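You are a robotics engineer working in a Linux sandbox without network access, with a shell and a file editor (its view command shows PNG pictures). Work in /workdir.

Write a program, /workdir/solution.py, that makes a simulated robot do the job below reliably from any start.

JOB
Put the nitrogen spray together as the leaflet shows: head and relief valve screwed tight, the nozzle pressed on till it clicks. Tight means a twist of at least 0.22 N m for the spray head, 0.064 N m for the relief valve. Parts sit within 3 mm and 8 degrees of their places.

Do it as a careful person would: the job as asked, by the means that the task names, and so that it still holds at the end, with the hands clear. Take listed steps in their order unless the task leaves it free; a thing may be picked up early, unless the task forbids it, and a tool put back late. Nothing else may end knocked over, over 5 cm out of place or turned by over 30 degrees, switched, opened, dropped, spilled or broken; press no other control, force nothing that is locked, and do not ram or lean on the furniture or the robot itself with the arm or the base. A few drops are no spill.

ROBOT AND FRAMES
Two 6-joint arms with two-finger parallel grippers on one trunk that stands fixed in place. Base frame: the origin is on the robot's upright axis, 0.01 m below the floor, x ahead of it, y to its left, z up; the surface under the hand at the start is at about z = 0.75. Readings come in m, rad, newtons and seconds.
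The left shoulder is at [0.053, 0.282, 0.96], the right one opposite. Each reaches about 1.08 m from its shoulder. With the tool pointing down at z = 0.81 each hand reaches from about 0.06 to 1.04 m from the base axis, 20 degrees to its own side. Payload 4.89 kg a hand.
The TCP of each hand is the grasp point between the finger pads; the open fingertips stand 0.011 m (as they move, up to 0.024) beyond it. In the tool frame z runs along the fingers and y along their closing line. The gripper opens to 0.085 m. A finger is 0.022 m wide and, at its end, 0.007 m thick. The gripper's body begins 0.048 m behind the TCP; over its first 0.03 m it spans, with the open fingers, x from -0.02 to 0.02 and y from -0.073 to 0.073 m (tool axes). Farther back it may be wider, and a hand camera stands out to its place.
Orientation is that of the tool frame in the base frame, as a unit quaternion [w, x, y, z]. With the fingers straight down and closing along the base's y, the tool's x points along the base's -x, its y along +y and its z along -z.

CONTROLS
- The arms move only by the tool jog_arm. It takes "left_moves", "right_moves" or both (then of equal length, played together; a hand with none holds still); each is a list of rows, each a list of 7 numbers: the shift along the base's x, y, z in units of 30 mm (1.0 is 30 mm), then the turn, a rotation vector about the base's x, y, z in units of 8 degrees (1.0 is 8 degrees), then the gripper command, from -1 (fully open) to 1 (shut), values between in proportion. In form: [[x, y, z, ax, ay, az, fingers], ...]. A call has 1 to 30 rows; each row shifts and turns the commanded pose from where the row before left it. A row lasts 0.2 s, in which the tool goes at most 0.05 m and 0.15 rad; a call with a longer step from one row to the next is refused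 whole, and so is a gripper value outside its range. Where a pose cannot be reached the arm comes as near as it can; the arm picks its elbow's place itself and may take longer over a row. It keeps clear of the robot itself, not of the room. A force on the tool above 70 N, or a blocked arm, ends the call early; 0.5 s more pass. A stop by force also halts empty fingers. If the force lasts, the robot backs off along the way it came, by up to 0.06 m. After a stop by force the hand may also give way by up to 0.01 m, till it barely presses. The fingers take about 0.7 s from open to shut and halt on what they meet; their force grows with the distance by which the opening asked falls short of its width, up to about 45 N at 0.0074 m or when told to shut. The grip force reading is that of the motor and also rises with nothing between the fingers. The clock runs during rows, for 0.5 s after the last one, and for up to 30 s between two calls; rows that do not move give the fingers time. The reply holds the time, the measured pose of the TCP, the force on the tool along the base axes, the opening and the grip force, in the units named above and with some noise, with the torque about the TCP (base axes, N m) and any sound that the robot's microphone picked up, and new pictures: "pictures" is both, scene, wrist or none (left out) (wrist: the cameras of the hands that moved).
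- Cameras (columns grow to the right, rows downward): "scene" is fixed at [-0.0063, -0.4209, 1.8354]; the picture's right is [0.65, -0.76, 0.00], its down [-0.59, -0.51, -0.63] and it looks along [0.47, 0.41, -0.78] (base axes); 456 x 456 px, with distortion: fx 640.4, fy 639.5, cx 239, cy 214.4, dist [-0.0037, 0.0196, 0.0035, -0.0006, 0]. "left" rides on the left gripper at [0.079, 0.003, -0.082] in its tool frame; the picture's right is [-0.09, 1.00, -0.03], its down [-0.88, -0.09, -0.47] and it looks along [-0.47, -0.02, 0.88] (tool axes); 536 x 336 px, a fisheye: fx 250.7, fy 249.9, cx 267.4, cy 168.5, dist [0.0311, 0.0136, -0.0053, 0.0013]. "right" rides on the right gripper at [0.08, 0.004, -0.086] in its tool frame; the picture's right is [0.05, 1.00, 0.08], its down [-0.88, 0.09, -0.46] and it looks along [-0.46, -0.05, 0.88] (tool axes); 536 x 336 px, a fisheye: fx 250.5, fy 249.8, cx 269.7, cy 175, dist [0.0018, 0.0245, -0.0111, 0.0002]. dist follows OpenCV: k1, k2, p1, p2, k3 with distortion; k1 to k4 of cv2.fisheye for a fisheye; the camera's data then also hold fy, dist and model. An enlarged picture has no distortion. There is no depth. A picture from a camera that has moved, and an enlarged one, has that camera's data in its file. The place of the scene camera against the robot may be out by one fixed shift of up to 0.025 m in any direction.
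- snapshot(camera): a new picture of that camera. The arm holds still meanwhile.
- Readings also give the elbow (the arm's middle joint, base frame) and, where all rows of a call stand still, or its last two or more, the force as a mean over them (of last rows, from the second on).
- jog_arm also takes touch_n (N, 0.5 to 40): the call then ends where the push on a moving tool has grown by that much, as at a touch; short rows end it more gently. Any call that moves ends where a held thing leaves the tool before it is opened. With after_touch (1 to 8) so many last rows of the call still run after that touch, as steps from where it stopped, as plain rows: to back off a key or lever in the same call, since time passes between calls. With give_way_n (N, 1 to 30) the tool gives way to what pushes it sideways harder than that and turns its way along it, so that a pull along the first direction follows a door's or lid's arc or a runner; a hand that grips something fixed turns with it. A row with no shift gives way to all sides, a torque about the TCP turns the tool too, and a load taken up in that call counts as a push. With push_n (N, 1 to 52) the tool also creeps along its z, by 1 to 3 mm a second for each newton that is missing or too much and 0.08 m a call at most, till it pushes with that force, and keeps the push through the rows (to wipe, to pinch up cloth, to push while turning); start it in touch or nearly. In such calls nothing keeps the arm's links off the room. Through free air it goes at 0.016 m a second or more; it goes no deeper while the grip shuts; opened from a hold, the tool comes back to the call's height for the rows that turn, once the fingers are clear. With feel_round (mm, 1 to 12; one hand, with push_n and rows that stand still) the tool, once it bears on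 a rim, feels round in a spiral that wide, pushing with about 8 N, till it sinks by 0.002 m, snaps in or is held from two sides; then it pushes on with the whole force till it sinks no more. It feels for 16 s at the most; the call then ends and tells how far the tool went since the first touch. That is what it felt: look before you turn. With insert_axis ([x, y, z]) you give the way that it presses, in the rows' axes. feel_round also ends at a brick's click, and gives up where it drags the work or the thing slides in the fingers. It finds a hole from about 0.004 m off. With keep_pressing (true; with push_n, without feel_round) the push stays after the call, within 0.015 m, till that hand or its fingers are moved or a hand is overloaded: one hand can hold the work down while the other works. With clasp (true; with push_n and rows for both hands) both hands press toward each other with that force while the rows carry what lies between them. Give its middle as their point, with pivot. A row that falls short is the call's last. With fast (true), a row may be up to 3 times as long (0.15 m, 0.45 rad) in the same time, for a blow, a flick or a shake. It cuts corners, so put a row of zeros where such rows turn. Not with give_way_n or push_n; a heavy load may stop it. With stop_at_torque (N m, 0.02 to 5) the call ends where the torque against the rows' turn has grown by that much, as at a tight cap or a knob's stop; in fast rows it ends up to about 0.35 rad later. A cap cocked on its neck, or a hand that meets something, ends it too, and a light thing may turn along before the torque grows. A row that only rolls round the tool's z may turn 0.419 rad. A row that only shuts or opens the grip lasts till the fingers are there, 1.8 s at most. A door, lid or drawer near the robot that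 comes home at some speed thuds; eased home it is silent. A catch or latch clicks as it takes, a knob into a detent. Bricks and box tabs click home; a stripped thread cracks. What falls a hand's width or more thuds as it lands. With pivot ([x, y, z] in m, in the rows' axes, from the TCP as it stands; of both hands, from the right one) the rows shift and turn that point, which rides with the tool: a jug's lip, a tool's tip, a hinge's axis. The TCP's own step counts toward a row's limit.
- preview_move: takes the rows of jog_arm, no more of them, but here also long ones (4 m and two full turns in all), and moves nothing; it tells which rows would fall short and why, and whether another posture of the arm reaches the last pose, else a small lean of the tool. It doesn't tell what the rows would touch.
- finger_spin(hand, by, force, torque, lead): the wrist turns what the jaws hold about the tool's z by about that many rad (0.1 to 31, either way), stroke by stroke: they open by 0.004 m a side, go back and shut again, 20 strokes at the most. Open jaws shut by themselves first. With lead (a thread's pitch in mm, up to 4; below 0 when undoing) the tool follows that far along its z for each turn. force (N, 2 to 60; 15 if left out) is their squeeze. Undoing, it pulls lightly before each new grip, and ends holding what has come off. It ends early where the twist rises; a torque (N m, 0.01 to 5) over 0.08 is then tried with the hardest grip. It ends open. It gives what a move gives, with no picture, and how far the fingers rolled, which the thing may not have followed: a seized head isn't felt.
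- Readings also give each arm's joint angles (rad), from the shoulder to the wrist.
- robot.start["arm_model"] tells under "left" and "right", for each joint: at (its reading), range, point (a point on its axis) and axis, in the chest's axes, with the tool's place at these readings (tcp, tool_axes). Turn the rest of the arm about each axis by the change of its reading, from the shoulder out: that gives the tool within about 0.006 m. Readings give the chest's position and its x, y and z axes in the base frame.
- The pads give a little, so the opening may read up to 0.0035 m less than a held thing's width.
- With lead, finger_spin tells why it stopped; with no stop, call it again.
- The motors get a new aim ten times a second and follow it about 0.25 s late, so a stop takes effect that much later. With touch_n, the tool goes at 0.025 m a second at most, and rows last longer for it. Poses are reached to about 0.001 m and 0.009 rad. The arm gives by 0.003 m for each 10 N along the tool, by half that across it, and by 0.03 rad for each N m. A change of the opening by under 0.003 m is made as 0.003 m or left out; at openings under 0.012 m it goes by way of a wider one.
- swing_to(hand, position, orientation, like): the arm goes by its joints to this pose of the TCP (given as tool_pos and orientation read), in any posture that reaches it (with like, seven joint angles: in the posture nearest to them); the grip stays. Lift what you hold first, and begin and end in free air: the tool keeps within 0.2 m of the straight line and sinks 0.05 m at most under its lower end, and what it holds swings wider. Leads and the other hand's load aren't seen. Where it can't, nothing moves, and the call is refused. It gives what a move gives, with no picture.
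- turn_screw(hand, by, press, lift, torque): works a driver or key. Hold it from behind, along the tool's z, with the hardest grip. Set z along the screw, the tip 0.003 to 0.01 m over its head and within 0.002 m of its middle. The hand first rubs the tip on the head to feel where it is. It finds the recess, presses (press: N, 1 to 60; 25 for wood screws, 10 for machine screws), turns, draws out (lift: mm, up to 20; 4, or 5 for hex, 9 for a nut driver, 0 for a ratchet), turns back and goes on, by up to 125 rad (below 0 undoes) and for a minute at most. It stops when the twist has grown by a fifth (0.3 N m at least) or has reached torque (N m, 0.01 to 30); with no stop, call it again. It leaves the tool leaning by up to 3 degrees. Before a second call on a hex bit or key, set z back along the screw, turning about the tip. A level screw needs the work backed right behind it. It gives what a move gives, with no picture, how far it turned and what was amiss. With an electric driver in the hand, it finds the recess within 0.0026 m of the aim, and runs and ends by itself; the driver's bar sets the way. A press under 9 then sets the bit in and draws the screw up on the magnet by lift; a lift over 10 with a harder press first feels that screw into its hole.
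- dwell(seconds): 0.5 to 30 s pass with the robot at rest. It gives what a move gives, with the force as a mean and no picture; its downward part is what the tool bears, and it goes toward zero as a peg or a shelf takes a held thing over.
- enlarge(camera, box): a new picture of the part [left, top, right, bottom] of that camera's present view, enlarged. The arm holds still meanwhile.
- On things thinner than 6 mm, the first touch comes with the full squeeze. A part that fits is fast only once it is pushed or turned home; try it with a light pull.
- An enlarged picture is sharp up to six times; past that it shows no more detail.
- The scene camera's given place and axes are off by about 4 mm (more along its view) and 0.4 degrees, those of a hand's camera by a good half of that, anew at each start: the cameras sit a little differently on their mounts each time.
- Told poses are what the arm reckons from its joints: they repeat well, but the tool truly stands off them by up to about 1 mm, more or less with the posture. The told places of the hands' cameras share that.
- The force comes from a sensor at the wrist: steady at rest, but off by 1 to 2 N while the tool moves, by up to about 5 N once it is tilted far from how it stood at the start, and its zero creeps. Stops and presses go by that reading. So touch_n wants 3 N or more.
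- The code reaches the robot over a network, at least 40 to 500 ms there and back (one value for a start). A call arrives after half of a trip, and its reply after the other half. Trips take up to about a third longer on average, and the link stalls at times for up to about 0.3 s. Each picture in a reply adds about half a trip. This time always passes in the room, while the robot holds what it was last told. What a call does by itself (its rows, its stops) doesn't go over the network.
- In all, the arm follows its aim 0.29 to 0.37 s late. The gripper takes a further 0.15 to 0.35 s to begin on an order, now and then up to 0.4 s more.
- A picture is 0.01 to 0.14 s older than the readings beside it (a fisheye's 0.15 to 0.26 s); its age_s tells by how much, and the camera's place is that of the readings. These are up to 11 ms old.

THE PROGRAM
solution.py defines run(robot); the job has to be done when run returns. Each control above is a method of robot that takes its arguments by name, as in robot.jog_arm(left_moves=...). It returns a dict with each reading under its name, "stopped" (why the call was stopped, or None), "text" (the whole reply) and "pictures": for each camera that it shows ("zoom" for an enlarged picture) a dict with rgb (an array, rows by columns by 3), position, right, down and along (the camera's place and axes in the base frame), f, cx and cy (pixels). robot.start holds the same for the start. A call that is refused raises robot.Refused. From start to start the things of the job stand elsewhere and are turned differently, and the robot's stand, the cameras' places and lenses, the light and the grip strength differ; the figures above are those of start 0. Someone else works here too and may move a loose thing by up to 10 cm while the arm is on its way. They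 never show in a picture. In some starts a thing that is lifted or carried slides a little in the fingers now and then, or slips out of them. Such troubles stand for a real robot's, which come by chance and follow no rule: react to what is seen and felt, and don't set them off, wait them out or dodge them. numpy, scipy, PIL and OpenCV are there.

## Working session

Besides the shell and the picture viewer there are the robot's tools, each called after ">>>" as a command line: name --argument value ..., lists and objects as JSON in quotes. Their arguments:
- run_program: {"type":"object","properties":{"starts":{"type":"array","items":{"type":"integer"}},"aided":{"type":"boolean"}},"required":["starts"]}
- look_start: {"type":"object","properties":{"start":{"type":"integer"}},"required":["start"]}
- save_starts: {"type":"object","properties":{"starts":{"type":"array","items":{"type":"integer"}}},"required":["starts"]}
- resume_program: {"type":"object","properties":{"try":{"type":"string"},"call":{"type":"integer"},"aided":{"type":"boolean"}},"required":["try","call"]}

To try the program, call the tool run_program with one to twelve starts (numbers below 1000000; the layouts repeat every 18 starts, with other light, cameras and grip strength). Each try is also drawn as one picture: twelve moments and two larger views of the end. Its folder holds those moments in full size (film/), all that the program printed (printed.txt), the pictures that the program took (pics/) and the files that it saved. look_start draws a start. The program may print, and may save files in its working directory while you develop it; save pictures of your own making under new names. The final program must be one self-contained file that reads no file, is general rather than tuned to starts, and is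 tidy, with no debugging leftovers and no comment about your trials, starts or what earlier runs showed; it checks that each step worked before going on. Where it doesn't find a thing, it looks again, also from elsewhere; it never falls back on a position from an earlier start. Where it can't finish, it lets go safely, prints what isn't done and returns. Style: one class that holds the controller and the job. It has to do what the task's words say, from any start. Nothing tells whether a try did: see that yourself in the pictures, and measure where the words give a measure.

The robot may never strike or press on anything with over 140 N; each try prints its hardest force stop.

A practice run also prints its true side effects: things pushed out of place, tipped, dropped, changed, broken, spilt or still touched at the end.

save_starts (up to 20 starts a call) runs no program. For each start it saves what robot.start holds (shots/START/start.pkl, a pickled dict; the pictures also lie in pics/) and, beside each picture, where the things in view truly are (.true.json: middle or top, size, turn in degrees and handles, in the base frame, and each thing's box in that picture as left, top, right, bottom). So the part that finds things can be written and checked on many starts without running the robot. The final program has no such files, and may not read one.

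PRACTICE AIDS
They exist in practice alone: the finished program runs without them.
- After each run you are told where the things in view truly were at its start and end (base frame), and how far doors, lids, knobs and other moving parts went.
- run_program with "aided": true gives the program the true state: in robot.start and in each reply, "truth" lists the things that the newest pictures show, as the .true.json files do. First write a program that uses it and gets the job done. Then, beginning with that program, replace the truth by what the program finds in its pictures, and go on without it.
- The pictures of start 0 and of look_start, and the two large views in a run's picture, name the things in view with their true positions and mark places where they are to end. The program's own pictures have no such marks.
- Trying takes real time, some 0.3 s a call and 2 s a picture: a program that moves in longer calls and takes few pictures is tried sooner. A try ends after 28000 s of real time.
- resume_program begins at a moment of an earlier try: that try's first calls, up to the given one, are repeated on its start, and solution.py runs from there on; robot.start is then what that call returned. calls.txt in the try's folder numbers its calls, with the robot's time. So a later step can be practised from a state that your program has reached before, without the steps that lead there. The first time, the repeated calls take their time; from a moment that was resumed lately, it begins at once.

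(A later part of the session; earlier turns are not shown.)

```bash
cd /workdir; cat runs/041_start19/log.txt | cut -c1-260 | tail -120; cat /tmp/mc.txt | tail
```

```text
  18   34s overview 6 01_overview
  29   65s cal right [0.6242 0.007  0.855  0.9414] [0.2 0.0 -0.0] [-0.2 -0.5 1.1]
  41  107s cal left [0.6239 0.0071 0.8552 0.9435] [-0.1 0.1 0.2] [-1.6 -1.3 1.4]
  47  118s 02_inspect_head False m 0.63 alt 0.00 at [0.618 0.011 0.735] ax [ 0.2  -0.14  0.97] err [-117.4 36.8 -5.1] tilt 0
  54  140s 03_inspect_head True m 0.78 alt 0.00 at [ 0.734 -0.03   0.741] ax [-0.    0.01  1.  ] err [-0.4 -0.8 0.3] tilt 0
  60  153s 04_inspect_nozzle True m 0.73 alt 0.00 at [ 0.663 -0.206  0.746] ax [0.46 0.89 0.04] err [-0.1 -0.8 -2.0] tilt 90
  67  170s 05_inspect_valve True m 0.70 alt 0.56 at [0.506 0.034 0.741] ax [ 0.99  0.16 -0.03] err [0.7 -0.7 -0.9] tilt 92
  73  184s 06_inspect_tube True m 0.95 alt 0.47 at [0.721 0.129 0.743] ax [-0.18  0.98  0.12] err [0.0 0.3 -0.5] tilt 83
  80  200s 07_inspect_ring True m 0.91 alt 0.00 at [0.61  0.146 0.748] ax [0.   0.01 1.  ] err [-0.1 -0.7 -0.6] tilt 0
  87  214s 08_pick_ring True left tilt 90 cam -0.0 open 28 m 0.96 moved [-0.3 0.3 0.0] w 0.0099 39.8
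  92  224s 09_aim_ring None can [0.75, 0.57, 1.0] [-0.2 0.1] part [0.85] [0.7 -0.7 0.3] 1.0deg
  96  232s   touch ring [0.1 0.0 14.1]
 105  250s 10_inspect_ring True m 0.92 alt 0.00 at [0.623 0.006 0.84 ] ax [-0.  0.  1.] err [0.1 -0.1 0.3] tilt 0
 105  250s MOUNTED ring [-0.6 -1.1 -0.0] cpu 13
 105  250s DONE ring
 112  266s 11_pick_tube True left tilt 48 cam -0.7 open 30 m 0.94 moved [-1.9 -1.2 0.0] w 0.0122 40.1
 114  274s STOP stopped in row 13 (left hand): the held thing left the tool; the commanded pose is now the measured one
 114  274s TEXT ['heard: thud']
 116  278s put down tube [0.5795 0.0775 0.9205]
 122  287s 12_inspect_tube False m 0.07 alt 0.00 at [0.571 0.083 0.925] ax [0.58 0.09 0.81] err [-169.2 -86.7 227.1] tilt 83
 135  314s overview 6 13_overview
 142  331s 14_inspect_tube True m 0.92 alt 0.44 at [0.77  0.229 0.736] ax [ 0.04 -0.99  0.12] err [-0.1 -0.3 0.7] tilt 83
 149  348s 15_pick_tube True left tilt 35 cam -0.8 open 20 m 0.94 moved [-0.1 -0.0 0.0] w 0.0122 39.2
 154  359s 16_aim_tube None can [0.9, 0.88, 0.96] [0.1 0.3] part [0.86] [0.4 0.5 0.4] 0.2deg
 159  372s   touch tube [1.0 0.2 -0.4]
 168  391s 17_inspect_tube True m 0.79 alt 0.00 at [0.624 0.007 0.763] ax [ 0. -0.  1.] err [0.1 -0.3 1.0] tilt 0
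 168  391s MOUNTED tube [0.2 -0.3 0.6] cpu 15
 168  391s DONE tube
 171  396s 18_pick_head False left tilt 90 cam -0.0 open 70 m 0.08 moved [0.6 0.1 0.0] w 0.0699 0.0
 178  417s 19_inspect_head True m 0.71 alt 0.00 at [ 0.699 -0.08   0.741] ax [-0. -0.  1.] err [-0.3 -0.1 0.5] tilt 0
 186  433s 20_pick_head True right tilt 90 cam -0.0 open 70 m 0.64 moved [-0.1 -0.1 0.0] w 0.0528 39.2
 187  435s STOP stopped in row 8 (right hand): the held thing left the tool; the commanded pose is now the measured one
 189  439s put down head [ 0.6409 -0.013   0.8976]
 195  449s 21_inspect_head False m 0.20 alt 0.12 at [0.687 0.008 0.98 ] ax [-0.92 -0.39  0.08] err [85.3 87.2 211.7] tilt 90
 209  482s overview 6 22_overview
 215  496s 23_inspect_head True m 0.64 alt 0.00 at [ 0.587 -0.069  0.767] ax [-0.13 -0.99  0.  ] err [0.5 -1.1 0.8] tilt 90
 223  520s 24_pick_head True right tilt 12 cam -1.0 open 70 m 0.46 moved [-0.0 -0.6 0.0] w 0.0532 39.2
 229  535s 25_aim_head None can [0.62, 0.71, 0.0] [-0.6 3.0] part [0.66] [0.1 0.4 0.4] 1.7deg
 233  542s   touch head [-0.3 -0.3 6.6]
 238  548s 26_aim_head None can [0.81, 0.92, 0.0] [0.5 -1.7] part [0.67] [-0.3 0.2 -0.2] 0.1deg
 241  555s   touch head [0.7 0.1 -0.3]
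 243  558s no route right [ 0.55 -0.55  1.12] [0.0144 0.1604]
 250  573s 27_inspect_head True m 0.65 alt 0.00 at [0.623 0.005 0.85 ] ax [-0.01  0.    1.  ] err [-0.2 -0.7 -0.1] tilt 0
 250  573s MOUNTED head [0.0 0.0 -1.5] cpu 26
 250  573s no route right [ 0.55 -0.55  1.12] [0.0155 0.1604]
 251  576s no route left [0.6225 0.0053 0.9417] [ 0.0244 -0.0471]
 253  578s no route right [ 0.55 -0.55  1.12] [0.0155 0.1604]
 259  590s 28_inspect_head True m 0.66 alt 0.00 at [0.622 0.005 0.85 ] ax [0. 0. 1.] err [-0.4 -1.1 0.1] tilt 0
 259  590s MOUNTED head [0.0 0.0 -1.2] cpu 27
 259  590s no route right [ 0.55 -0.55  1.12] [0.016  0.1604]
 260  592s no route left [0.6225 0.0051 0.9419] [ 0.0487 -0.0468]
 262  595s no route right [ 0.55 -0.55  1.12] [0.016  0.1604]
 268  606s 29_inspect_head True m 0.77 alt 0.00 at [0.622 0.005 0.849] ax [0. 0. 1.] err [-0.5 -1.0 -0.3] tilt 0
 268  606s MOUNTED head [0.0 0.0 -1.6] cpu 27
 268  606s no route right [ 0.55 -0.55  1.12] [0.0157 0.1604]
 269  608s no route left [0.6224 0.0052 0.9415] [ 0.026  -0.0469]
 271  611s no route right [ 0.55 -0.55  1.12] [0.0157 0.1604]
 277  624s 30_inspect_head True m 0.67 alt 0.00 at [0.623 0.005 0.849] ax [-0.01 -0.01  1.  ] err [-0.0 -0.9 -0.3] tilt 0
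 277  624s MOUNTED head [0.0 0.0 -1.6] cpu 28
 277  624s no route right [ 0.55 -0.55  1.12] [0.0158 0.1604]
 278  626s no route left [0.6228 0.0052 0.9415] [ 0.0486 -0.0465]
 280  629s no route right [ 0.55 -0.55  1.12] [0.0159 0.1604]
 286  640s 31_inspect_head True m 0.73 alt 0.00 at [0.622 0.005 0.849] ax [0.01 0.   1.  ] err [-0.3 -1.0 -0.6] tilt 0
 290  662s END cpu 29
155 the nozzle did not go home at [-12.5 -27.6] g-3 o-92 can [0.76 0.05] 3 0 8 9
231 the nozzle could not be set on its seat at [39.4 -105.4] g34 o-56 can [ 0.77 -0.  ] 13 0 0 13
230 the valve could not be set on its seat at [-80.4 8.5] g21 o-217 can [0.65 0.01] 0 0 48 18
250  8 0 0 12
263 the nozzle could not be set on its seat at [-31.5 -95.5] g26 o-74 can [ 0.77 -0.03] 13 0 0 8
379 the valve could not be set on its seat at [-66.7 1.5] g36 o-223 can [0.63 0.02] 0 0 48 14
386 the valve could not be set on its seat at [-113.4 2.8] g9 o-211 can [0.65 0.04] 0 1 88 12
394 the nozzle could not be set on its seat at [-13.6 -107.0] g25 o-89 can [0.76 0.13] 14 0 0 12
516 the nozzle could not be set on its seat at [-6.5 -129.0] g48 o-21 can [ 0.78 -0.02] 1 0 0 12
400 runs 9 failed 19 shoved [120 156  96  20   1   2   1   0   1   0   0   0   0   2   1]
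```

```bash
cd /workdir; grep -E "UNDO" runs/041_*/log.txt | cut -c1-250; wc -l dev/m*.py
```

```text
runs/041_start18/log.txt: 244  492s UNDO head 37 43 36 28 23 16 13 11 9 8
runs/041_start18/log.txt: 514  978s UNDO valve 7 8 7 8 3 5 8 11 11 9 8 9 9 8 9 9
runs/041_start20/log.txt: 316  726s UNDO head 29 29 31 23 20 16 -1 7 6 7
runs/041_start20/log.txt: 555 1222s UNDO valve 7 7 5 6 2 7 8 9 9 9 11 9 6 9 5 8
runs/041_start21/log.txt: 360  898s UNDO head 36 31 23 16 13 13 9 6 6 5
runs/041_start21/log.txt: 575 1396s UNDO valve 10 8 10 10 10 10 8 8 8 8 5 5 1 4 3 0
runs/041_start22/log.txt: 310  669s UNDO head 40 36 31 24 20 18 12 12 10 6
runs/041_start22/log.txt: 572 1194s UNDO valve 11 12 10 12 10 9 8 7 7 6 6 5 4 3 2 3
runs/041_start23/log.txt: 331  785s UNDO head 36 32 26 24 17 15 13 11 -1 7
runs/041_start23/log.txt: 587 1351s UNDO valve 11 11 10 9 9 8 8 7 1 5 5 4 2 3 3 3
runs/041_start24/log.txt: 291  605s UNDO head 26 39 28 24 18 21 14 15 15 9
runs/041_start24/log.txt: 545 1071s UNDO valve 13 11 11 12 9 10 11 7 6 5 6 5 5 5 2 0
runs/041_start26/log.txt: 248  563s UNDO head 44 33 26 19 15 17 15 12 11 9
runs/041_start26/log.txt: 714 1446s UNDO valve 10 13 13 9 9 10 10 5 6 4 4 2 3 0 2 1
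runs/041_start28/log.txt: 264  570s UNDO head 22 18 15 16 16 14 10 10 7 9
runs/041_start28/log.txt: 515 1041s UNDO valve 12 7 10 10 9 8 8 3 5 7 5 2 5 2 3 -1
runs/041_start32/log.txt: 297  648s UNDO head 27 36 34 38 29 21 23 19 16 15
runs/041_start32/log.txt: 591 1205s UNDO valve 10 11 11 13 11 13 9 12 7 10 8 6 8 7 4 3
runs/041_start34/log.txt: 256  567s UNDO head 31 41 33 26 23 18 15 12 12 9
runs/041_start34/log.txt: 463 1013s UNDO valve 12 11 12 10 10 10 9 8 6 7 7 5 4 4 3 3
runs/041_start35/log.txt: 262  619s UNDO head 19 42 38 33 24 20 18 14 12 12
runs/041_start35/log.txt: 510 1199s UNDO valve 8 5 6 -1 7 6 12 9 11 10 12 11 10 9 10 7
  265 dev/m0.py
  282 dev/m1.py
  256 dev/m2.py
  238 dev/m3.py
  393 dev/m4.py
  160 dev/m5.py
    4 dev/m9.py
   21 dev/map.py
   35 dev/mc.py
 1654 total
```

```bash
cd /workdir; cat dev/m0.py dev/m1.py
```

```text
"""Assembles the nitrogen spray: sealing ring, dip tube, head, relief valve, nozzle."""

import heapq
import itertools
from types import SimpleNamespace as Record

import cv2
import numpy as np
from numpy import pi, radians
from numpy.linalg import inv
from scipy import ndimage
from scipy.optimize import least_squares
from scipy.spatial import ConvexHull, KDTree
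from scipy.spatial.transform import Rotation

X, Y, Z = np.eye(3)
PARTS = ("ring", "tube", "head", "valve", "nozzle")  # in the leaflet's order
HANDS = ("left", "right")
OTHER = {"left": "right", "right": "left"}
WIDE_OPEN = 0.085
HALF_FINGER = 0.011
PAD_SPHERES = 40
ARM_GIVE = 0.00055  # m by which the aim has to lead the tool for each N of push
TORQUE_NOISE = 0.04  # N m by which a single reading may be too high
LEAFLET_WIDTH, LEAFLET_HEIGHT = 0.42, 0.265
SPOUT_ROOT, SPOUT_AXIS = np.array([[3.9, 0, 35.2], [0.948, 0, 0.317]])  # on the nozzle, mm
RING_WALL = 22.3  # mm from its middle
GOOD_MATCH = 0.42  # share of a thing's outline that has to lie on edges of the pictures

# Motions that a fit may use: rows of a shift and a turn, in base axes.
ANY_WAY = np.eye(6)
SHIFT, SLIDE, SLIDE_AND_TURN, UPRIGHT = (ANY_WAY[rows] for rows in ([0, 1, 2], [0, 1], [0, 1, 5], [0, 1, 2, 5]))


def norm(v):
    return np.sqrt(dot(v, v))


def dot(a, b):
    return np.einsum("...i,...i", a, b)


def unit(v):
    return v / np.maximum(norm(v), 1e-12)[..., None]


def heading(angle):
    return np.stack([np.cos(angle), np.sin(angle), np.zeros_like(angle, float)], axis=-1)


def angles(count):
    return np.arange(count) * 2 * pi / count


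def bearing(v):
    return np.arctan2(v[..., 1], v[..., 0])


def wrap(angle):
    return (angle + pi) % (2 * pi) - pi


def directions(count, rises):
    """Straight up, and count directions all round for each angle over the horizon, in degrees."""
    return np.vstack([Z, *[np.cos(rise) * heading(angles(count)) + np.sin(rise) * Z for rise in radians(rises)]])


def turned(vector):
    return Rotation.from_rotvec(vector).as_matrix()


def turn_between(a, b):
    """Rotation vector, in base axes, that takes pose a to pose b."""
    return Rotation.from_matrix(b[..., :3, :3] @ np.swapaxes(a[..., :3, :3], -1, -2)).as_rotvec()


def pose_of(place=np.zeros(3), axes=np.eye(3)):
    """4 x 4 pose, or a stack of them."""
    place = np.asarray(place, float)
    pose = np.zeros(np.broadcast_shapes(place.shape[:-1], axes.shape[:-2]) + (4, 4))
    pose[..., :3, :3], pose[..., :3, 3], pose[..., 3, 3] = axes, place, 1
    return pose


def camera_pose(picture):
    return pose_of(picture["position"], np.array([picture[axis] for axis in ("right", "down", "along")]).T)


def axes_of(z, x):
    """Axes with the given z, and x as near to the given x as may be."""
    z, x = np.broadcast_arrays(unit(z), x)
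    y = unit(np.cross(z, x))
    return np.stack([np.cross(y, z), y, z], axis=-1)


def shifted(pose, shift):
    return pose_of(pose[..., :3, 3] + shift, pose[..., :3, :3])


def spun(pose, angle):
    """The pose turned about its own z."""
    return pose @ pose_of(axes=turned(np.multiply.outer(angle, Z)))


def placed(pose, points):
    """A point, or rows of points, of the pose's frame in the base frame."""
    if np.ndim(points) == 1:
        return pose[..., :3, :3] @ points + pose[..., :3, 3]
    return points @ np.swapaxes(pose[..., :3, :3], -1, -2) + pose[..., None, :3, 3]


def grid(low, high, step):
    return np.stack(np.meshgrid(*[np.arange(a, b, step) for a, b in zip(low, high)], indexing="ij"), axis=-1)


def cylinder_gap(points, start, end, radius):
    """Signed distance of points from a flat-ended cylinder."""
    length, off = norm(end - start), points - (start + end) / 2
    along = off @ (end - start) / length
    out = np.sqrt(np.abs(dot(off, off) - along ** 2)) - radius
    along = np.abs(along) - length / 2
    return np.where((out > 0) & (along > 0), np.sqrt(out ** 2 + along ** 2), np.maximum(out, along))


def hidden_by(faces, eye, points):
    """Whether a convex body lies between the eye and each point."""
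    a, b = faces[:, :3] @ eye + faces[:, 3] - 0.0003, points @ faces[:, :3].T + faces[:, 3] - 0.0003
    share = a / (a - b + 1e-12)
    return np.where(b < a, share, 0).max(axis=1) < np.minimum(np.where(b > a, share, 1).min(axis=1), 1)


def sample(image, pixels):
    return cv2.remap(image, np.float32(pixels), None, cv2.INTER_LINEAR, borderMode=cv2.BORDER_REPLICATE)


def finger_length(opening):
    """How far the fingertips stand beyond the TCP."""
    return np.interp(opening, [0, 0.008, 0.02, 0.04, 0.06, 0.085], [0.0238, 0.0242, 0.0239, 0.0223, 0.0187, 0.0106])


def hand_spheres(opening):
    """Gripper and camera as rows of x, y, z, radius in the tool frame; the first PAD_SPHERES are the pads."""
    half, tip = opening / 2, finger_length(opening)
    swing = np.interp(opening, [0, WIDE_OPEN], [0.68, -0.12])
    knuckle = np.array([0.0306 + 0.0317 * np.cos(swing), -0.084 + 0.0317 * np.sin(swing)])
    outer, inner = np.array([half + 0.0253, tip - 0.051]), np.array([half + 0.0078, tip - 0.045])
    quarter = [(x, half + y, tip - 0.0005, 0.0005) for x in (0.0035, 0.0105) for y in (0.0005, 0.0065)]
    quarter += [(x, half + 0.0035, tip - back, 0.0037) for x in (0.0025, 0.0073) for back in (0.0037, 0.010)]
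    quarter += [(0.006, half + r, tip - back, r) for back, r in ((0.018, 0.0055), (0.029, 0.0065))]
    quarter += [(0.006, *p, 0.008) for p in np.linspace(outer, knuckle, 4)]
    quarter += [(0.012, *p, 0.008) for p in np.linspace(inner, (0.0127, -0.077), 4)[:3]]
    spheres = [(i * x, j * y, z, r) for x, y, z, r in quarter for i in (1, -1) for j in (1, -1)]
    spheres += [(0, y, -0.085, 0.029) for y in (0.017, -0.017)]
    spheres += [(0, 0, -0.104, 0.042), (0, 0, -0.13, 0.043), (-0.036, 0, -0.125, 0.02)]
    spheres += [(0.055, 0, -0.112, 0.017), (0.085, 0, -0.096, 0.025)]
    return np.array(spheres)


def hand_boxes(opening):
    """Corners of boxes, in the tool frame, that cover the gripper in a picture."""
    half, tip = 500 * opening, 1000 * finger_length(opening)
    boxes = [box((-42, 42), (-45, 45), (-140, -78)), box((-21, 21), (-45, 45), (-80, -62))]
    for side in (1, -1):
        boxes += [np.vstack([box((-11.5, 11.5), (side * (half - 0.3), side * (half + thick)), (z,))
                             for z, thick in ((tip + 0.5, 8), (tip - 45, 17))]),
                  box((-21, 21), (side * (half + 1), side * (half + 45)), (-85, tip - 37))]
    return boxes


def lathe(*profile, foot=(0, 0, 0), axis=Z):
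    """Points of a round body, from (radius, height) pairs; all in mm."""
    around = heading(angles(48)) @ axes_of(axis, Y).T
    return np.vstack([foot + radius * around + height * axis for radius, height in profile]) / 1000


def box(xs, ys, zs):
    return np.array(list(itertools.product(xs, ys, zs))) / 1000


def piece(points, tint=None, outlined=True):
    """A convex piece of a thing, the colour that sets it off from its ground, and whether its outline shows."""
    solid = np.ptp(points, axis=0).min() > 0
    faces = np.unique(ConvexHull(points).equations.round(6), axis=0) if solid else None
    return Record(points=points, faces=faces, tint=tint, outlined=outlined)


def post(radius, low, high, x=0, y=0):
    return (x, y, low), (x, y, high), radius


def handle(width, front, tilts=(-40, -25, -12, 0, 12, 24, 35, 48, 58, 75, 90), kind="across", early=0, to_mount=False):
    """A place to grip a part by; in mm and degrees.

    front is the height of the fingertips on the part, tilts are those of the fingers from square to its axis,
    and early is how far over its seat it has to be let go, if it can be mounted in this grip.
    """
    return Record(width=width, front=front, tilts=tilts, kind=kind, early=early, to_mount=to_mount)


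DRAWN_BACK = pose_of(-0.04 * Z)

# The things at full size, in mm, each upright on its own origin.
#   pieces: what the cameras see; bulk: cylinders to keep clear of; middle: height of its coloured part's middle;
#   span: its largest extent; handles: places to grip it by, the best first;
#   rests: rises of its axis, in degrees, at which it can be put down;
#   seat: the thing it goes on, the place there, the heights at which it is clear above the seat, is about to
#   enter it, sits on it loosely and is home, and the push (N) with which it is set on;
#   crown: how it is gripped from above on its seat: width, height of the fingertips, opening;
#   thread: pitch; push (N) and last torque (N m) for running it down; push, step and torque for tightening it.
THINGS = {
    "board": Record(
        pieces=[piece(box((-250, 250), (-110, 110), (0,)), "board")],
        bulk=[post(19, 0, 106, -130, 40), post(3.5, 0, 12, 190, -50),
              ((-154, -85, 3), (-154, -16, 3), 4), ((-136, -85, 3), (-136, -16, 3), 4)],
        middle=0),
    "canister": Record(
        pieces=[piece(lathe((10.9, 121)), "dark"), piece(lathe((18, 104), (18, 120.6)), outlined=False),
                piece(lathe((29, 0), (29, 101), (26, 104)), outlined=False)],
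        bulk=[post(34, 0, 9), post(29.5, 0, 103), post(18, 103, 121)],
        middle=121, span=60, handles=[handle(36, 107)]),
    "ring": Record(
        pieces=[piece(lathe((27, 0.2), (27.5, 0.7), (27.5, 4.3), (27, 4.8)), "red")],
        bulk=[post(27.5, 0, 5)],
        middle=2.5, span=55, rests=[90],
        handles=[handle(10.3, 1, kind="wall", early=15, to_mount=True)],
        seat=Record(on="canister", x=0, clear=170, mouth=121, loose=105, home=105, push=3.5)),
    "tube": Record(
        pieces=[piece(lathe((1.7, 0), (2.8, 1), (2.8, 89)), "brass"),
                piece(lathe((6.25, 100.7), (6.25, 115.5)), "brass"),
                piece(lathe((14.8, 98), (14.8, 100.7))), piece(lathe((8.5, 89), (10.35, 91), (10.35, 98)))],
        bulk=[post(2.8, 0, 89), post(10.4, 89, 98), post(14.8, 98, 100.7), post(6.25, 100.7, 116)],
        middle=65, span=116, rests=[7],
        handles=[handle(12.5, 102.5, to_mount=True), *[handle(5.6, front) for front in (63, 40, 17)]],
        seat=Record(on="canister", x=0, clear=135, mouth=32, loose=23, home=23, push=3.5)),
    "head": Record(
        pieces=[piece(lathe((28.2, 0), (28.2, 31.3), (26.7, 32.8)), "dark"),
                piece(box((-26, 26), (-7.8, 7.8), (33.2, 45.4))),
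                piece(lathe((2.9, 45.8), (2.9, 53.3), (2, 54.3), foot=(-18, 0, 0)), "brass"),
                piece(lathe((2.9, 45.8), (2.9, 54.1), (2, 55.1), foot=(18, 0, 0))),
                piece(np.vstack([box((-4.5, 4.5), (7,), (41.7, 42.3)), box((-4.5, 4.5), (37.1,), (51.6, 52.2))]))],
        bulk=[post(28, 0, 33), ((-26, 0, 38), (26, 0, 38), 9), post(3, 45, 55, -18), post(3, 45, 55, 18),
              ((-2.5, 7, 40), (-2.5, 38, 50), 2.3), ((2.5, 7, 40), (2.5, 38, 50), 2.3)],
        middle=18, span=75, rests=[90, 0], handles=[handle(55, 9, to_mount=True)],
        seat=Record(on="canister", x=0, clear=150, mouth=124, loose=116.6, home=111.3, push=3.5),
        crown=(55, 34, 90), thread=Record(pitch=2.5, push=15, snug=0.1, final_push=45, step=radians(1), tight=0.22)),
    "valve": Record(
        pieces=[piece(lathe((8.6, 0), (9.3, 0.7), (9.1, 10), (8.8, 18.8), (5.5, 20.8), (0, 22.3)), "brass"),
                piece(lathe((3.2, -0.35)))],
        bulk=[post(9, 0, 22)],
        middle=10.5, span=24, rests=[0, 90],
        handles=[handle(18, 2, to_mount=True), *[handle(22, front, [0], "endwise") for front in (-11, -17, -5)]],
        seat=Record(on="head", x=-18, clear=65, mouth=54.3, loose=49, home=45.7, push=3.5),
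        crown=(18, 6, 27), thread=Record(pitch=1, push=8, snug=0.06, final_push=11, step=radians(2), tight=0.064)),
    "nozzle": Record(
        pieces=[piece(lathe((5.7, 0), (6.3, 0.6), (6.3, 17.6), (3, 21.8)), "blue"),
                piece(lathe((1.4, 20), (1.4, 30))),
                piece(lathe((1.4, 2), (1.4, 34), foot=SPOUT_ROOT, axis=SPOUT_AXIS))],
        bulk=[post(6.3, 0, 20), post(1.5, 20, 34), ((1, 0, 34), (37, 0, 46), 1.5)],
        middle=10, span=55, rests=[0, 90],
        handles=[handle(12.6, 2, to_mount=True), *[handle(2.8, front, [0], "spout") for front in (2, 9, 16)]],
        seat=Record(on="head", x=18, clear=66, mouth=55.3, loose=52.3, home=45.7, push=14),
        crown=(2.8, 22.8, 20)),
}


class SprayAssembly:
    """Controls both arms and their cameras, and does the job."""

    def __init__(self, robot):
        self.robot = robot
        self.reading = dict(robot.start)
        self.random = np.random.default_rng(0)
        self.arms = {hand: self.measure_arm(hand) for hand in HANDS}
        self.scale = 0.96  # size of the things against THINGS, till it is measured
        self.poses = {"board": pose_of(0.77 * Z)}
        self.leaflet = np.array([[-1, 0, 0, -0.33], [0, 0, 1, 1.02]])  # till it is found, all room over the table
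        self.solids = {}
        self.shapes = {name: thing.pieces for name, thing in THINGS.items()}
        self.fitted = {}  # poses of the parts on the canister, in its frame
        self.news = ""  # sounds and stops since the last part was picked up

    # ---------------------------------------------------------------- what stands where

    def metres(self, millimetres):
        return np.multiply(millimetres, self.scale / 1000)

    @property
    def floor(self):
        return self.poses["board"][2, 3]

    def middle(self, name, pose):
        return placed(pose, self.metres(THINGS[name].middle * Z))

    def focus(self, name, pose):
        """The middle of what shows of a thing: of an upright tube, only its top does."""
        return placed(pose, self.metres(102 * Z)) if name == "tube" and pose[2, 2] > 0.85 else self.middle(name, pose)

    def note(self, name, pose):
        self.poses[name] = pose
        self.solids[name] = [(*placed(pose, self.metres([start, end])), self.metres(radius))
                             for start, end, radius in THINGS[name].bulk]
        if name == "canister":
            for part, place in self.fitted.items():
                self.note(part, pose @ place)

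    def count_as_fitted(self, name, fitted=True):
        """Makes the part one with the canister, for the cameras too, or loose again."""
        self.fitted[name] = inv(self.poses["canister"]) @ self.poses[name]
        if not fitted:
            del self.fitted[name]
        self.shapes["canister"] = THINGS["canister"].pieces + [
            piece(placed(place, self.scale * each.points) / self.scale, each.tint)
            for part, place in self.fitted.items() for each in THINGS[part].pieces if each.faces is not None]

    def spheres(self, name, pose):
        """The thing as rows of x, y, z, radius."""
        rows = []
        for start, end, radius in THINGS[name].bulk:
            size = min(radius, norm(np.subtract(end, start)) / 2)
            inset = size * unit(np.subtract(end, start))
            points = np.linspace(start + inset, end - inset, 2 if size < radius else 6)
            points = points[:, None] + (radius - size) * heading(angles(8 if size < radius else 1))
            rows.append(np.insert(placed(pose, self.metres(points.reshape(-1, 3))), 3, self.metres(size), axis=1))
        return np.vstack(rows)

    def height(self, points):
        """Distance of points from the board and the table."""
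        local = placed(inv(self.poses["board"]), points)
        out, up = norm(np.maximum(abs(local[..., :2]) - self.metres([250, 110]), 0)), local[..., 2]
        return np.where(out > 0, np.minimum(np.hypot(out, np.maximum(up, 0)), up + self.metres(8)), up)

    def gap(self, points, ignore=()):
        """Distance of points from the things that stand on the table."""
        gap = (points @ self.leaflet[:, :3].T - self.leaflet[:, 3]).max(axis=-1)
        for name, cylinders in self.solids.items():
            for cylinder in cylinders if name not in ignore else ():
                gap = np.minimum(gap, cylinder_gap(points, *cylinder))
        return gap

    # ---------------------------------------------------------------- arms

    def measure_arm(self, hand):
        model, picture = self.reading["arm_model"][hand], self.reading["pictures"][hand]
        base, shoulder, _, elbow, forearm_end, knuckle, _ = np.array(model["point"])
        across = np.array(model["axis"][1])
        tcp, along = np.array(model["tcp"]), np.array(model["tool_axes"][2])
        return Record(
            base=base + self.reading["chest position"], offset=(knuckle - base) @ across,
            upper=norm(np.cross(elbow - shoulder, across)), fore=norm(np.cross(forearm_end - elbow, across)),
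            link=norm(np.cross(tcp - knuckle, along)), length=(tcp - knuckle) @ along,
            opening=WIDE_OPEN, held=None, hold=None,
            lens=picture, mount=inv(self.tool(hand)) @ camera_pose(picture), correction=np.eye(4), white=np.ones(3))

    def tool(self, hand):
        w, x, y, z = self.reading[f"{hand}_orientation"]
        return pose_of(self.reading[f"{hand}_tool_pos"], Rotation.from_quat([x, y, z, w]).as_matrix())

    def width(self, hand):
        return self.reading[f"{hand}_gripper_width"]

    def nearer_first(self, point):
        return sorted(HANDS, key=lambda hand: norm(point - self.arms[hand].base))

    def overreach(self, points):
        """By how much points lie too far off for either hand to get there with its fingers straight down."""
        return np.min([np.hypot(np.sqrt(abs(norm(off[..., :2]) ** 2 - arm.offset ** 2)) - arm.link, off[..., 2])
                       - 0.99 * (arm.upper + arm.fore)
                       for arm in self.arms.values() for off in [points + arm.length * Z - arm.base]], axis=0)

    def posture(self, hand, poses):
        """For a stack of tool poses: the angle left to the nearest limit, the joints, and the arm as spheres."""
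        arm = self.arms[hand]
        side = np.sign(arm.offset)
        x, z = poses[:, :3, 0], poses[:, :3, 2]
        centre = poses[:, :3, 3] - arm.length * z
        off = centre - arm.base
        pan = bearing(off) - np.arcsin(np.clip(arm.offset / norm(off[:, :2]), -1, 1))
        ahead, inward = heading(pan), side * heading(pan + pi / 2)
        link = side * unit(np.cross(z, inward))
        knuckle = centre - arm.link * link
        out, up = dot(knuckle - arm.base, ahead), knuckle[:, 2] - arm.base[2]
        fold = np.arccos(np.clip((out ** 2 + up ** 2 - arm.upper ** 2 - arm.fore ** 2)
                                 / (2 * arm.upper * arm.fore), -1, 1))
        lean = np.arctan2(out, up) - np.arctan2(arm.fore * np.sin(fold), arm.upper + arm.fore * np.cos(fold))
        nod = lean + fold + np.arctan2(link[:, 2], dot(link, ahead))
        bend = np.arccos(np.clip(dot(z, inward), -1, 1))
        roll = np.arctan2(dot(np.cross(x, link), z), -dot(x, link))
        slack = np.min([fold - 0.22, 2.6 - fold, 4.55 - nod, 5 * (out - 0.15), np.sin(bend) - 0.3, 2.96 - abs(roll)], 0)

        elbow = arm.base + arm.upper * (np.sin(lean)[:, None] * ahead + np.cos(lean)[:, None] * Z)
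        wide = abs(arm.offset) * inward
        links = [(arm.base + wide, elbow + wide, 0.066, 9), (elbow + 1.25 * wide, elbow, 0.078, 4),
                 (elbow, knuckle - wide, 0.056, 10), (knuckle - 1.2 * wide, knuckle, 0.054, 5),
                 (knuckle - 0.025 * link, centre, 0.054, 4), (centre - 0.025 * z, centre + 0.085 * z, 0.05, 4)]
        points = np.concatenate([np.linspace(a, b, count, axis=1) for a, b, _, count in links], axis=1)
        radii = np.concatenate([[radius] * count for *_, radius, count in links])
        return Record(slack=slack, joints=np.stack([pan, lean, fold, nod, bend, roll], axis=-1), roll=roll,
                      points=points, radii=radii)

    def arm_gap(self, hand, points):
        """Distance of points from an arm as it stands."""
        pose, spheres = self.tool(hand), hand_spheres(self.width(hand))
        arm = self.posture(hand, pose[None])
        centres = np.vstack([arm.points[0], placed(pose, spheres[:, :3])])
        square = dot(points, points)[..., None] - 2 * points @ centres.T + dot(centres, centres)
        return (np.sqrt(np.abs(square)) - np.append(arm.radii, spheres[:, 3])).min(axis=-1)

    def clearance(self, hand, poses, slack=0.0):
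        """Free room round arm, hand and load at each pose of a journey; -1 where it is out of reach."""
        arm, spheres = self.arms[hand], hand_spheres(self.width(hand))
        if arm.held:
            spheres = np.vstack([spheres, self.spheres(arm.held, inv(arm.hold))])
        body = self.posture(hand, poses)
        points = np.concatenate([placed(poses, spheres[:, :3]), body.points], axis=1)
        gap = np.min([self.gap(points, [arm.held]), self.height(points), self.arm_gap(OTHER[hand], points) - 0.02], 0)
        return np.where(body.slack > slack, (gap - np.append(spheres[:, 3], body.radii)).min(axis=1), -1)

    def pad_height(self, poses, opening):
        pads = hand_spheres(opening)[:PAD_SPHERES]
        return (self.height(placed(poses, pads[:, :3])) - pads[:, 3]).min(axis=1)

    def elbow_room(self, hand, poses, opening, ignore=()):
        """Room to spare at each working pose, where the pads may come close to things; below 0 if there is none."""
        spheres, body = hand_spheres(opening), self.posture(hand, poses)
        points = np.concatenate([placed(poses, spheres[:, :3]), body.points], axis=1)
        radii = np.append(spheres[:, 3], body.radii)
        pad, gap, height = np.arange(len(radii)) < PAD_SPHERES, self.gap(points, ignore) - radii, self.height(points) - radii
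        spare = np.where(pad, 4 * (gap + 0.001), np.minimum(gap, height) - np.where(radii > 0.01, 0.008, 0.0025))
        return np.where((body.slack > 0.06) & (height.min(axis=1) > 0), spare.min(axis=1), -1)

    def effort(self, hand, poses):
        """A measure of how far the arm has to move to each pose."""
        joints = self.posture(hand, np.array([self.tool(hand), *poses])).joints
        return abs(joints[1:] - joints[0]) @ [0.5, 0.3, 0.2, 0.15, 0.25, 0.25]

    def line(self, hand, start, end, step=0.012):
        """Poses along a straight line, rolling the way round that the wrist allows."""
        a, b = start[:3, 2], end[:3, 2]
        swing = unit(np.cross(a, b)) * np.arctan2(norm(np.cross(a, b)), a @ b)
        rest = (turned(swing) @ start[:3, :3]).T @ end[:3, :3]
        wrist = np.diff(self.posture(hand, np.array([start, end])).roll)[0]
        roll = wrist + wrap(bearing(rest[:, 0]) - wrist)
        shift = end[:3, 3] - start[:3, 3]
        count = int(max(norm(shift), 0.22 * np.hypot(norm(swing), roll)) / step) + 1
        share = np.linspace(0, 1, count + 1)[:, None]
        return spun(pose_of(start[:3, 3] + share * shift, turned(share * swing) @ start[:3, :3]), share[:, 0] * roll)

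    def route(self, hand, goal):
        """Corners of a free way to the goal, or None."""
        ends, base = np.array([self.tool(hand), goal]), self.arms[hand].base
        slack = min(self.posture(hand, ends).slack[0] - 0.02, 0)
        room = self.clearance(hand, ends, slack)
        if room[1] < 0.003:
            return None
        nodes = []
        for end in ends:
            nodes += [shifted(end, -0.05 * end[:3, 2])]
            for lift, pull in ((0.04, 0), (0.09, 0), (0.15, 0), (0.22, 0), (0.09, 0.08), (0.2, 0.1), (0.3, 0.2)):
                nodes += list(pose_of(end[:3, 3] + lift * Z + pull * unit(base - end[:3, 3]), ends[:, :3, :3]))
        for _ in range(30):
            place = ends[self.random.integers(2), :3, 3] + self.random.uniform([-0.25, -0.25, 0], [0.1, 0.25, 0.3])
            nodes += [pose_of(place, axes_of(-Z, heading(self.random.uniform(-pi, pi))))]
        nodes = np.array(nodes)
        nodes = np.concatenate([ends, nodes[self.clearance(hand, nodes) > 0.02]])
        cost = norm(nodes[:, None, :3, 3] - nodes[:, :3, 3]) + 0.03
        cost += 0.1 * np.array([norm(turn_between(node, nodes)) for node in nodes])
        queue, done = [(0, 0, [0])], set()
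        while queue:
            _, spent, way = heapq.heappop(queue)
            if way[-1] in done:
                continue
            if len(way) > 1:
                poses = self.line(hand, nodes[way[-2]], nodes[way[-1]])
                from_ends = norm(poses[:, None, :3, 3] - ends[:, :3, 3])
                need = np.minimum((room - 0.002 + 0.1 * from_ends).min(axis=1), 0.018)
                if any((self.clearance(hand, poses[::skip], slack) < need[::skip]).any() for skip in (4, 1)):
                    continue
            if way[-1] == 1:
                return nodes[way[1:]]
            done.add(way[-1])
            for k in set(range(len(nodes))) - done:
                further = spent + cost[way[-1], k]
                heapq.heappush(queue, (further + cost[k, 1], further, way + [k]))
        return None

    def call(self, control, **arguments):
        reply = getattr(self.robot, control)(**arguments)
        self.reading.update(reply)
        sounds = [line for line in reply["text"].splitlines() if line.startswith("heard")]
        self.news += "".join(sounds) + (reply["stopped"] or "")
        return reply

    def follow(self, hand, poses, rest=1, **options):
        """Jogs through the poses, then stands still for some rows; returns why it stopped early, or ""."""
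        poses = [self.tool(hand), *poses]
        poses = np.array(poses + poses[-1:] * rest)
        rows = np.column_stack([np.diff(poses[:, :3, 3], axis=0) / 0.03,
                                turn_between(poses[:-1], poses[1:]) / radians(8),
                                np.full(len(poses) - 1, 1 - 2 * self.arms[hand].opening / WIDE_OPEN)])
        for batch in np.array_split(rows, -(-len(rows) // 30)):
            stopped = self.call("jog_arm", **{f"{hand}_moves": batch.tolist()}, **options)["stopped"]
            if stopped:
                return stopped
        return ""

    def move(self, hand, *corners, step=0.03, **options):
        """Straight lines from corner to corner."""
        corners = [self.tool(hand), *corners]
        poses = np.concatenate([self.line(hand, a, b, step) for a, b in zip(corners, corners[1:])])
        return self.follow(hand, poses[1:], **options)

    def rise(self, hand, by, **options):
        return self.move(hand, shifted(self.tool(hand), by * Z), **{"step": 0.012, **options})

    def settle(self, hand, goal, within=0.0005):
        for _ in range(6):
            if norm((self.tool(hand) - goal)[:3, 3] * [1, 1, 0.6]) < within or self.move(hand, goal, touch_n=6):
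                break

    def travel(self, hand, goal, **options):
        """Goes to the goal by a free way; tells whether it got there."""
        corners = self.route(hand, goal)
        return (corners is not None and not self.move(hand, *corners, **options)
                and norm((self.tool(hand) - goal)[:3, 3]) < 0.015)

    def go_to_best(self, hand, poses, cost):
        """Travels to the cheapest of the poses that is free; returns its index, or None."""
        order, tries = np.argsort(cost), 0
        for first in range(0, len(order), 30):
            batch = order[first:first + 30]
            for index in batch[self.clearance(hand, poses[batch]) > 0.025][:1]:
                if self.travel(hand, poses[index], rest=5):
                    return index
                tries += 1
                if tries == 4:
                    return None
        return None

    def grip(self, hand, opening):
        self.arms[hand].opening = float(np.clip(opening, 0, WIDE_OPEN))
        self.follow(hand, [])
        return self.width(hand)

    def park(self, hand):
        goal = pose_of([0.55, 0.55 * np.sign(self.arms[hand].base[1]), 1.12], axes_of(-Z, -X))
        return norm((self.tool(hand) - goal)[:3, 3]) < 0.02 or self.travel(hand, goal)
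```

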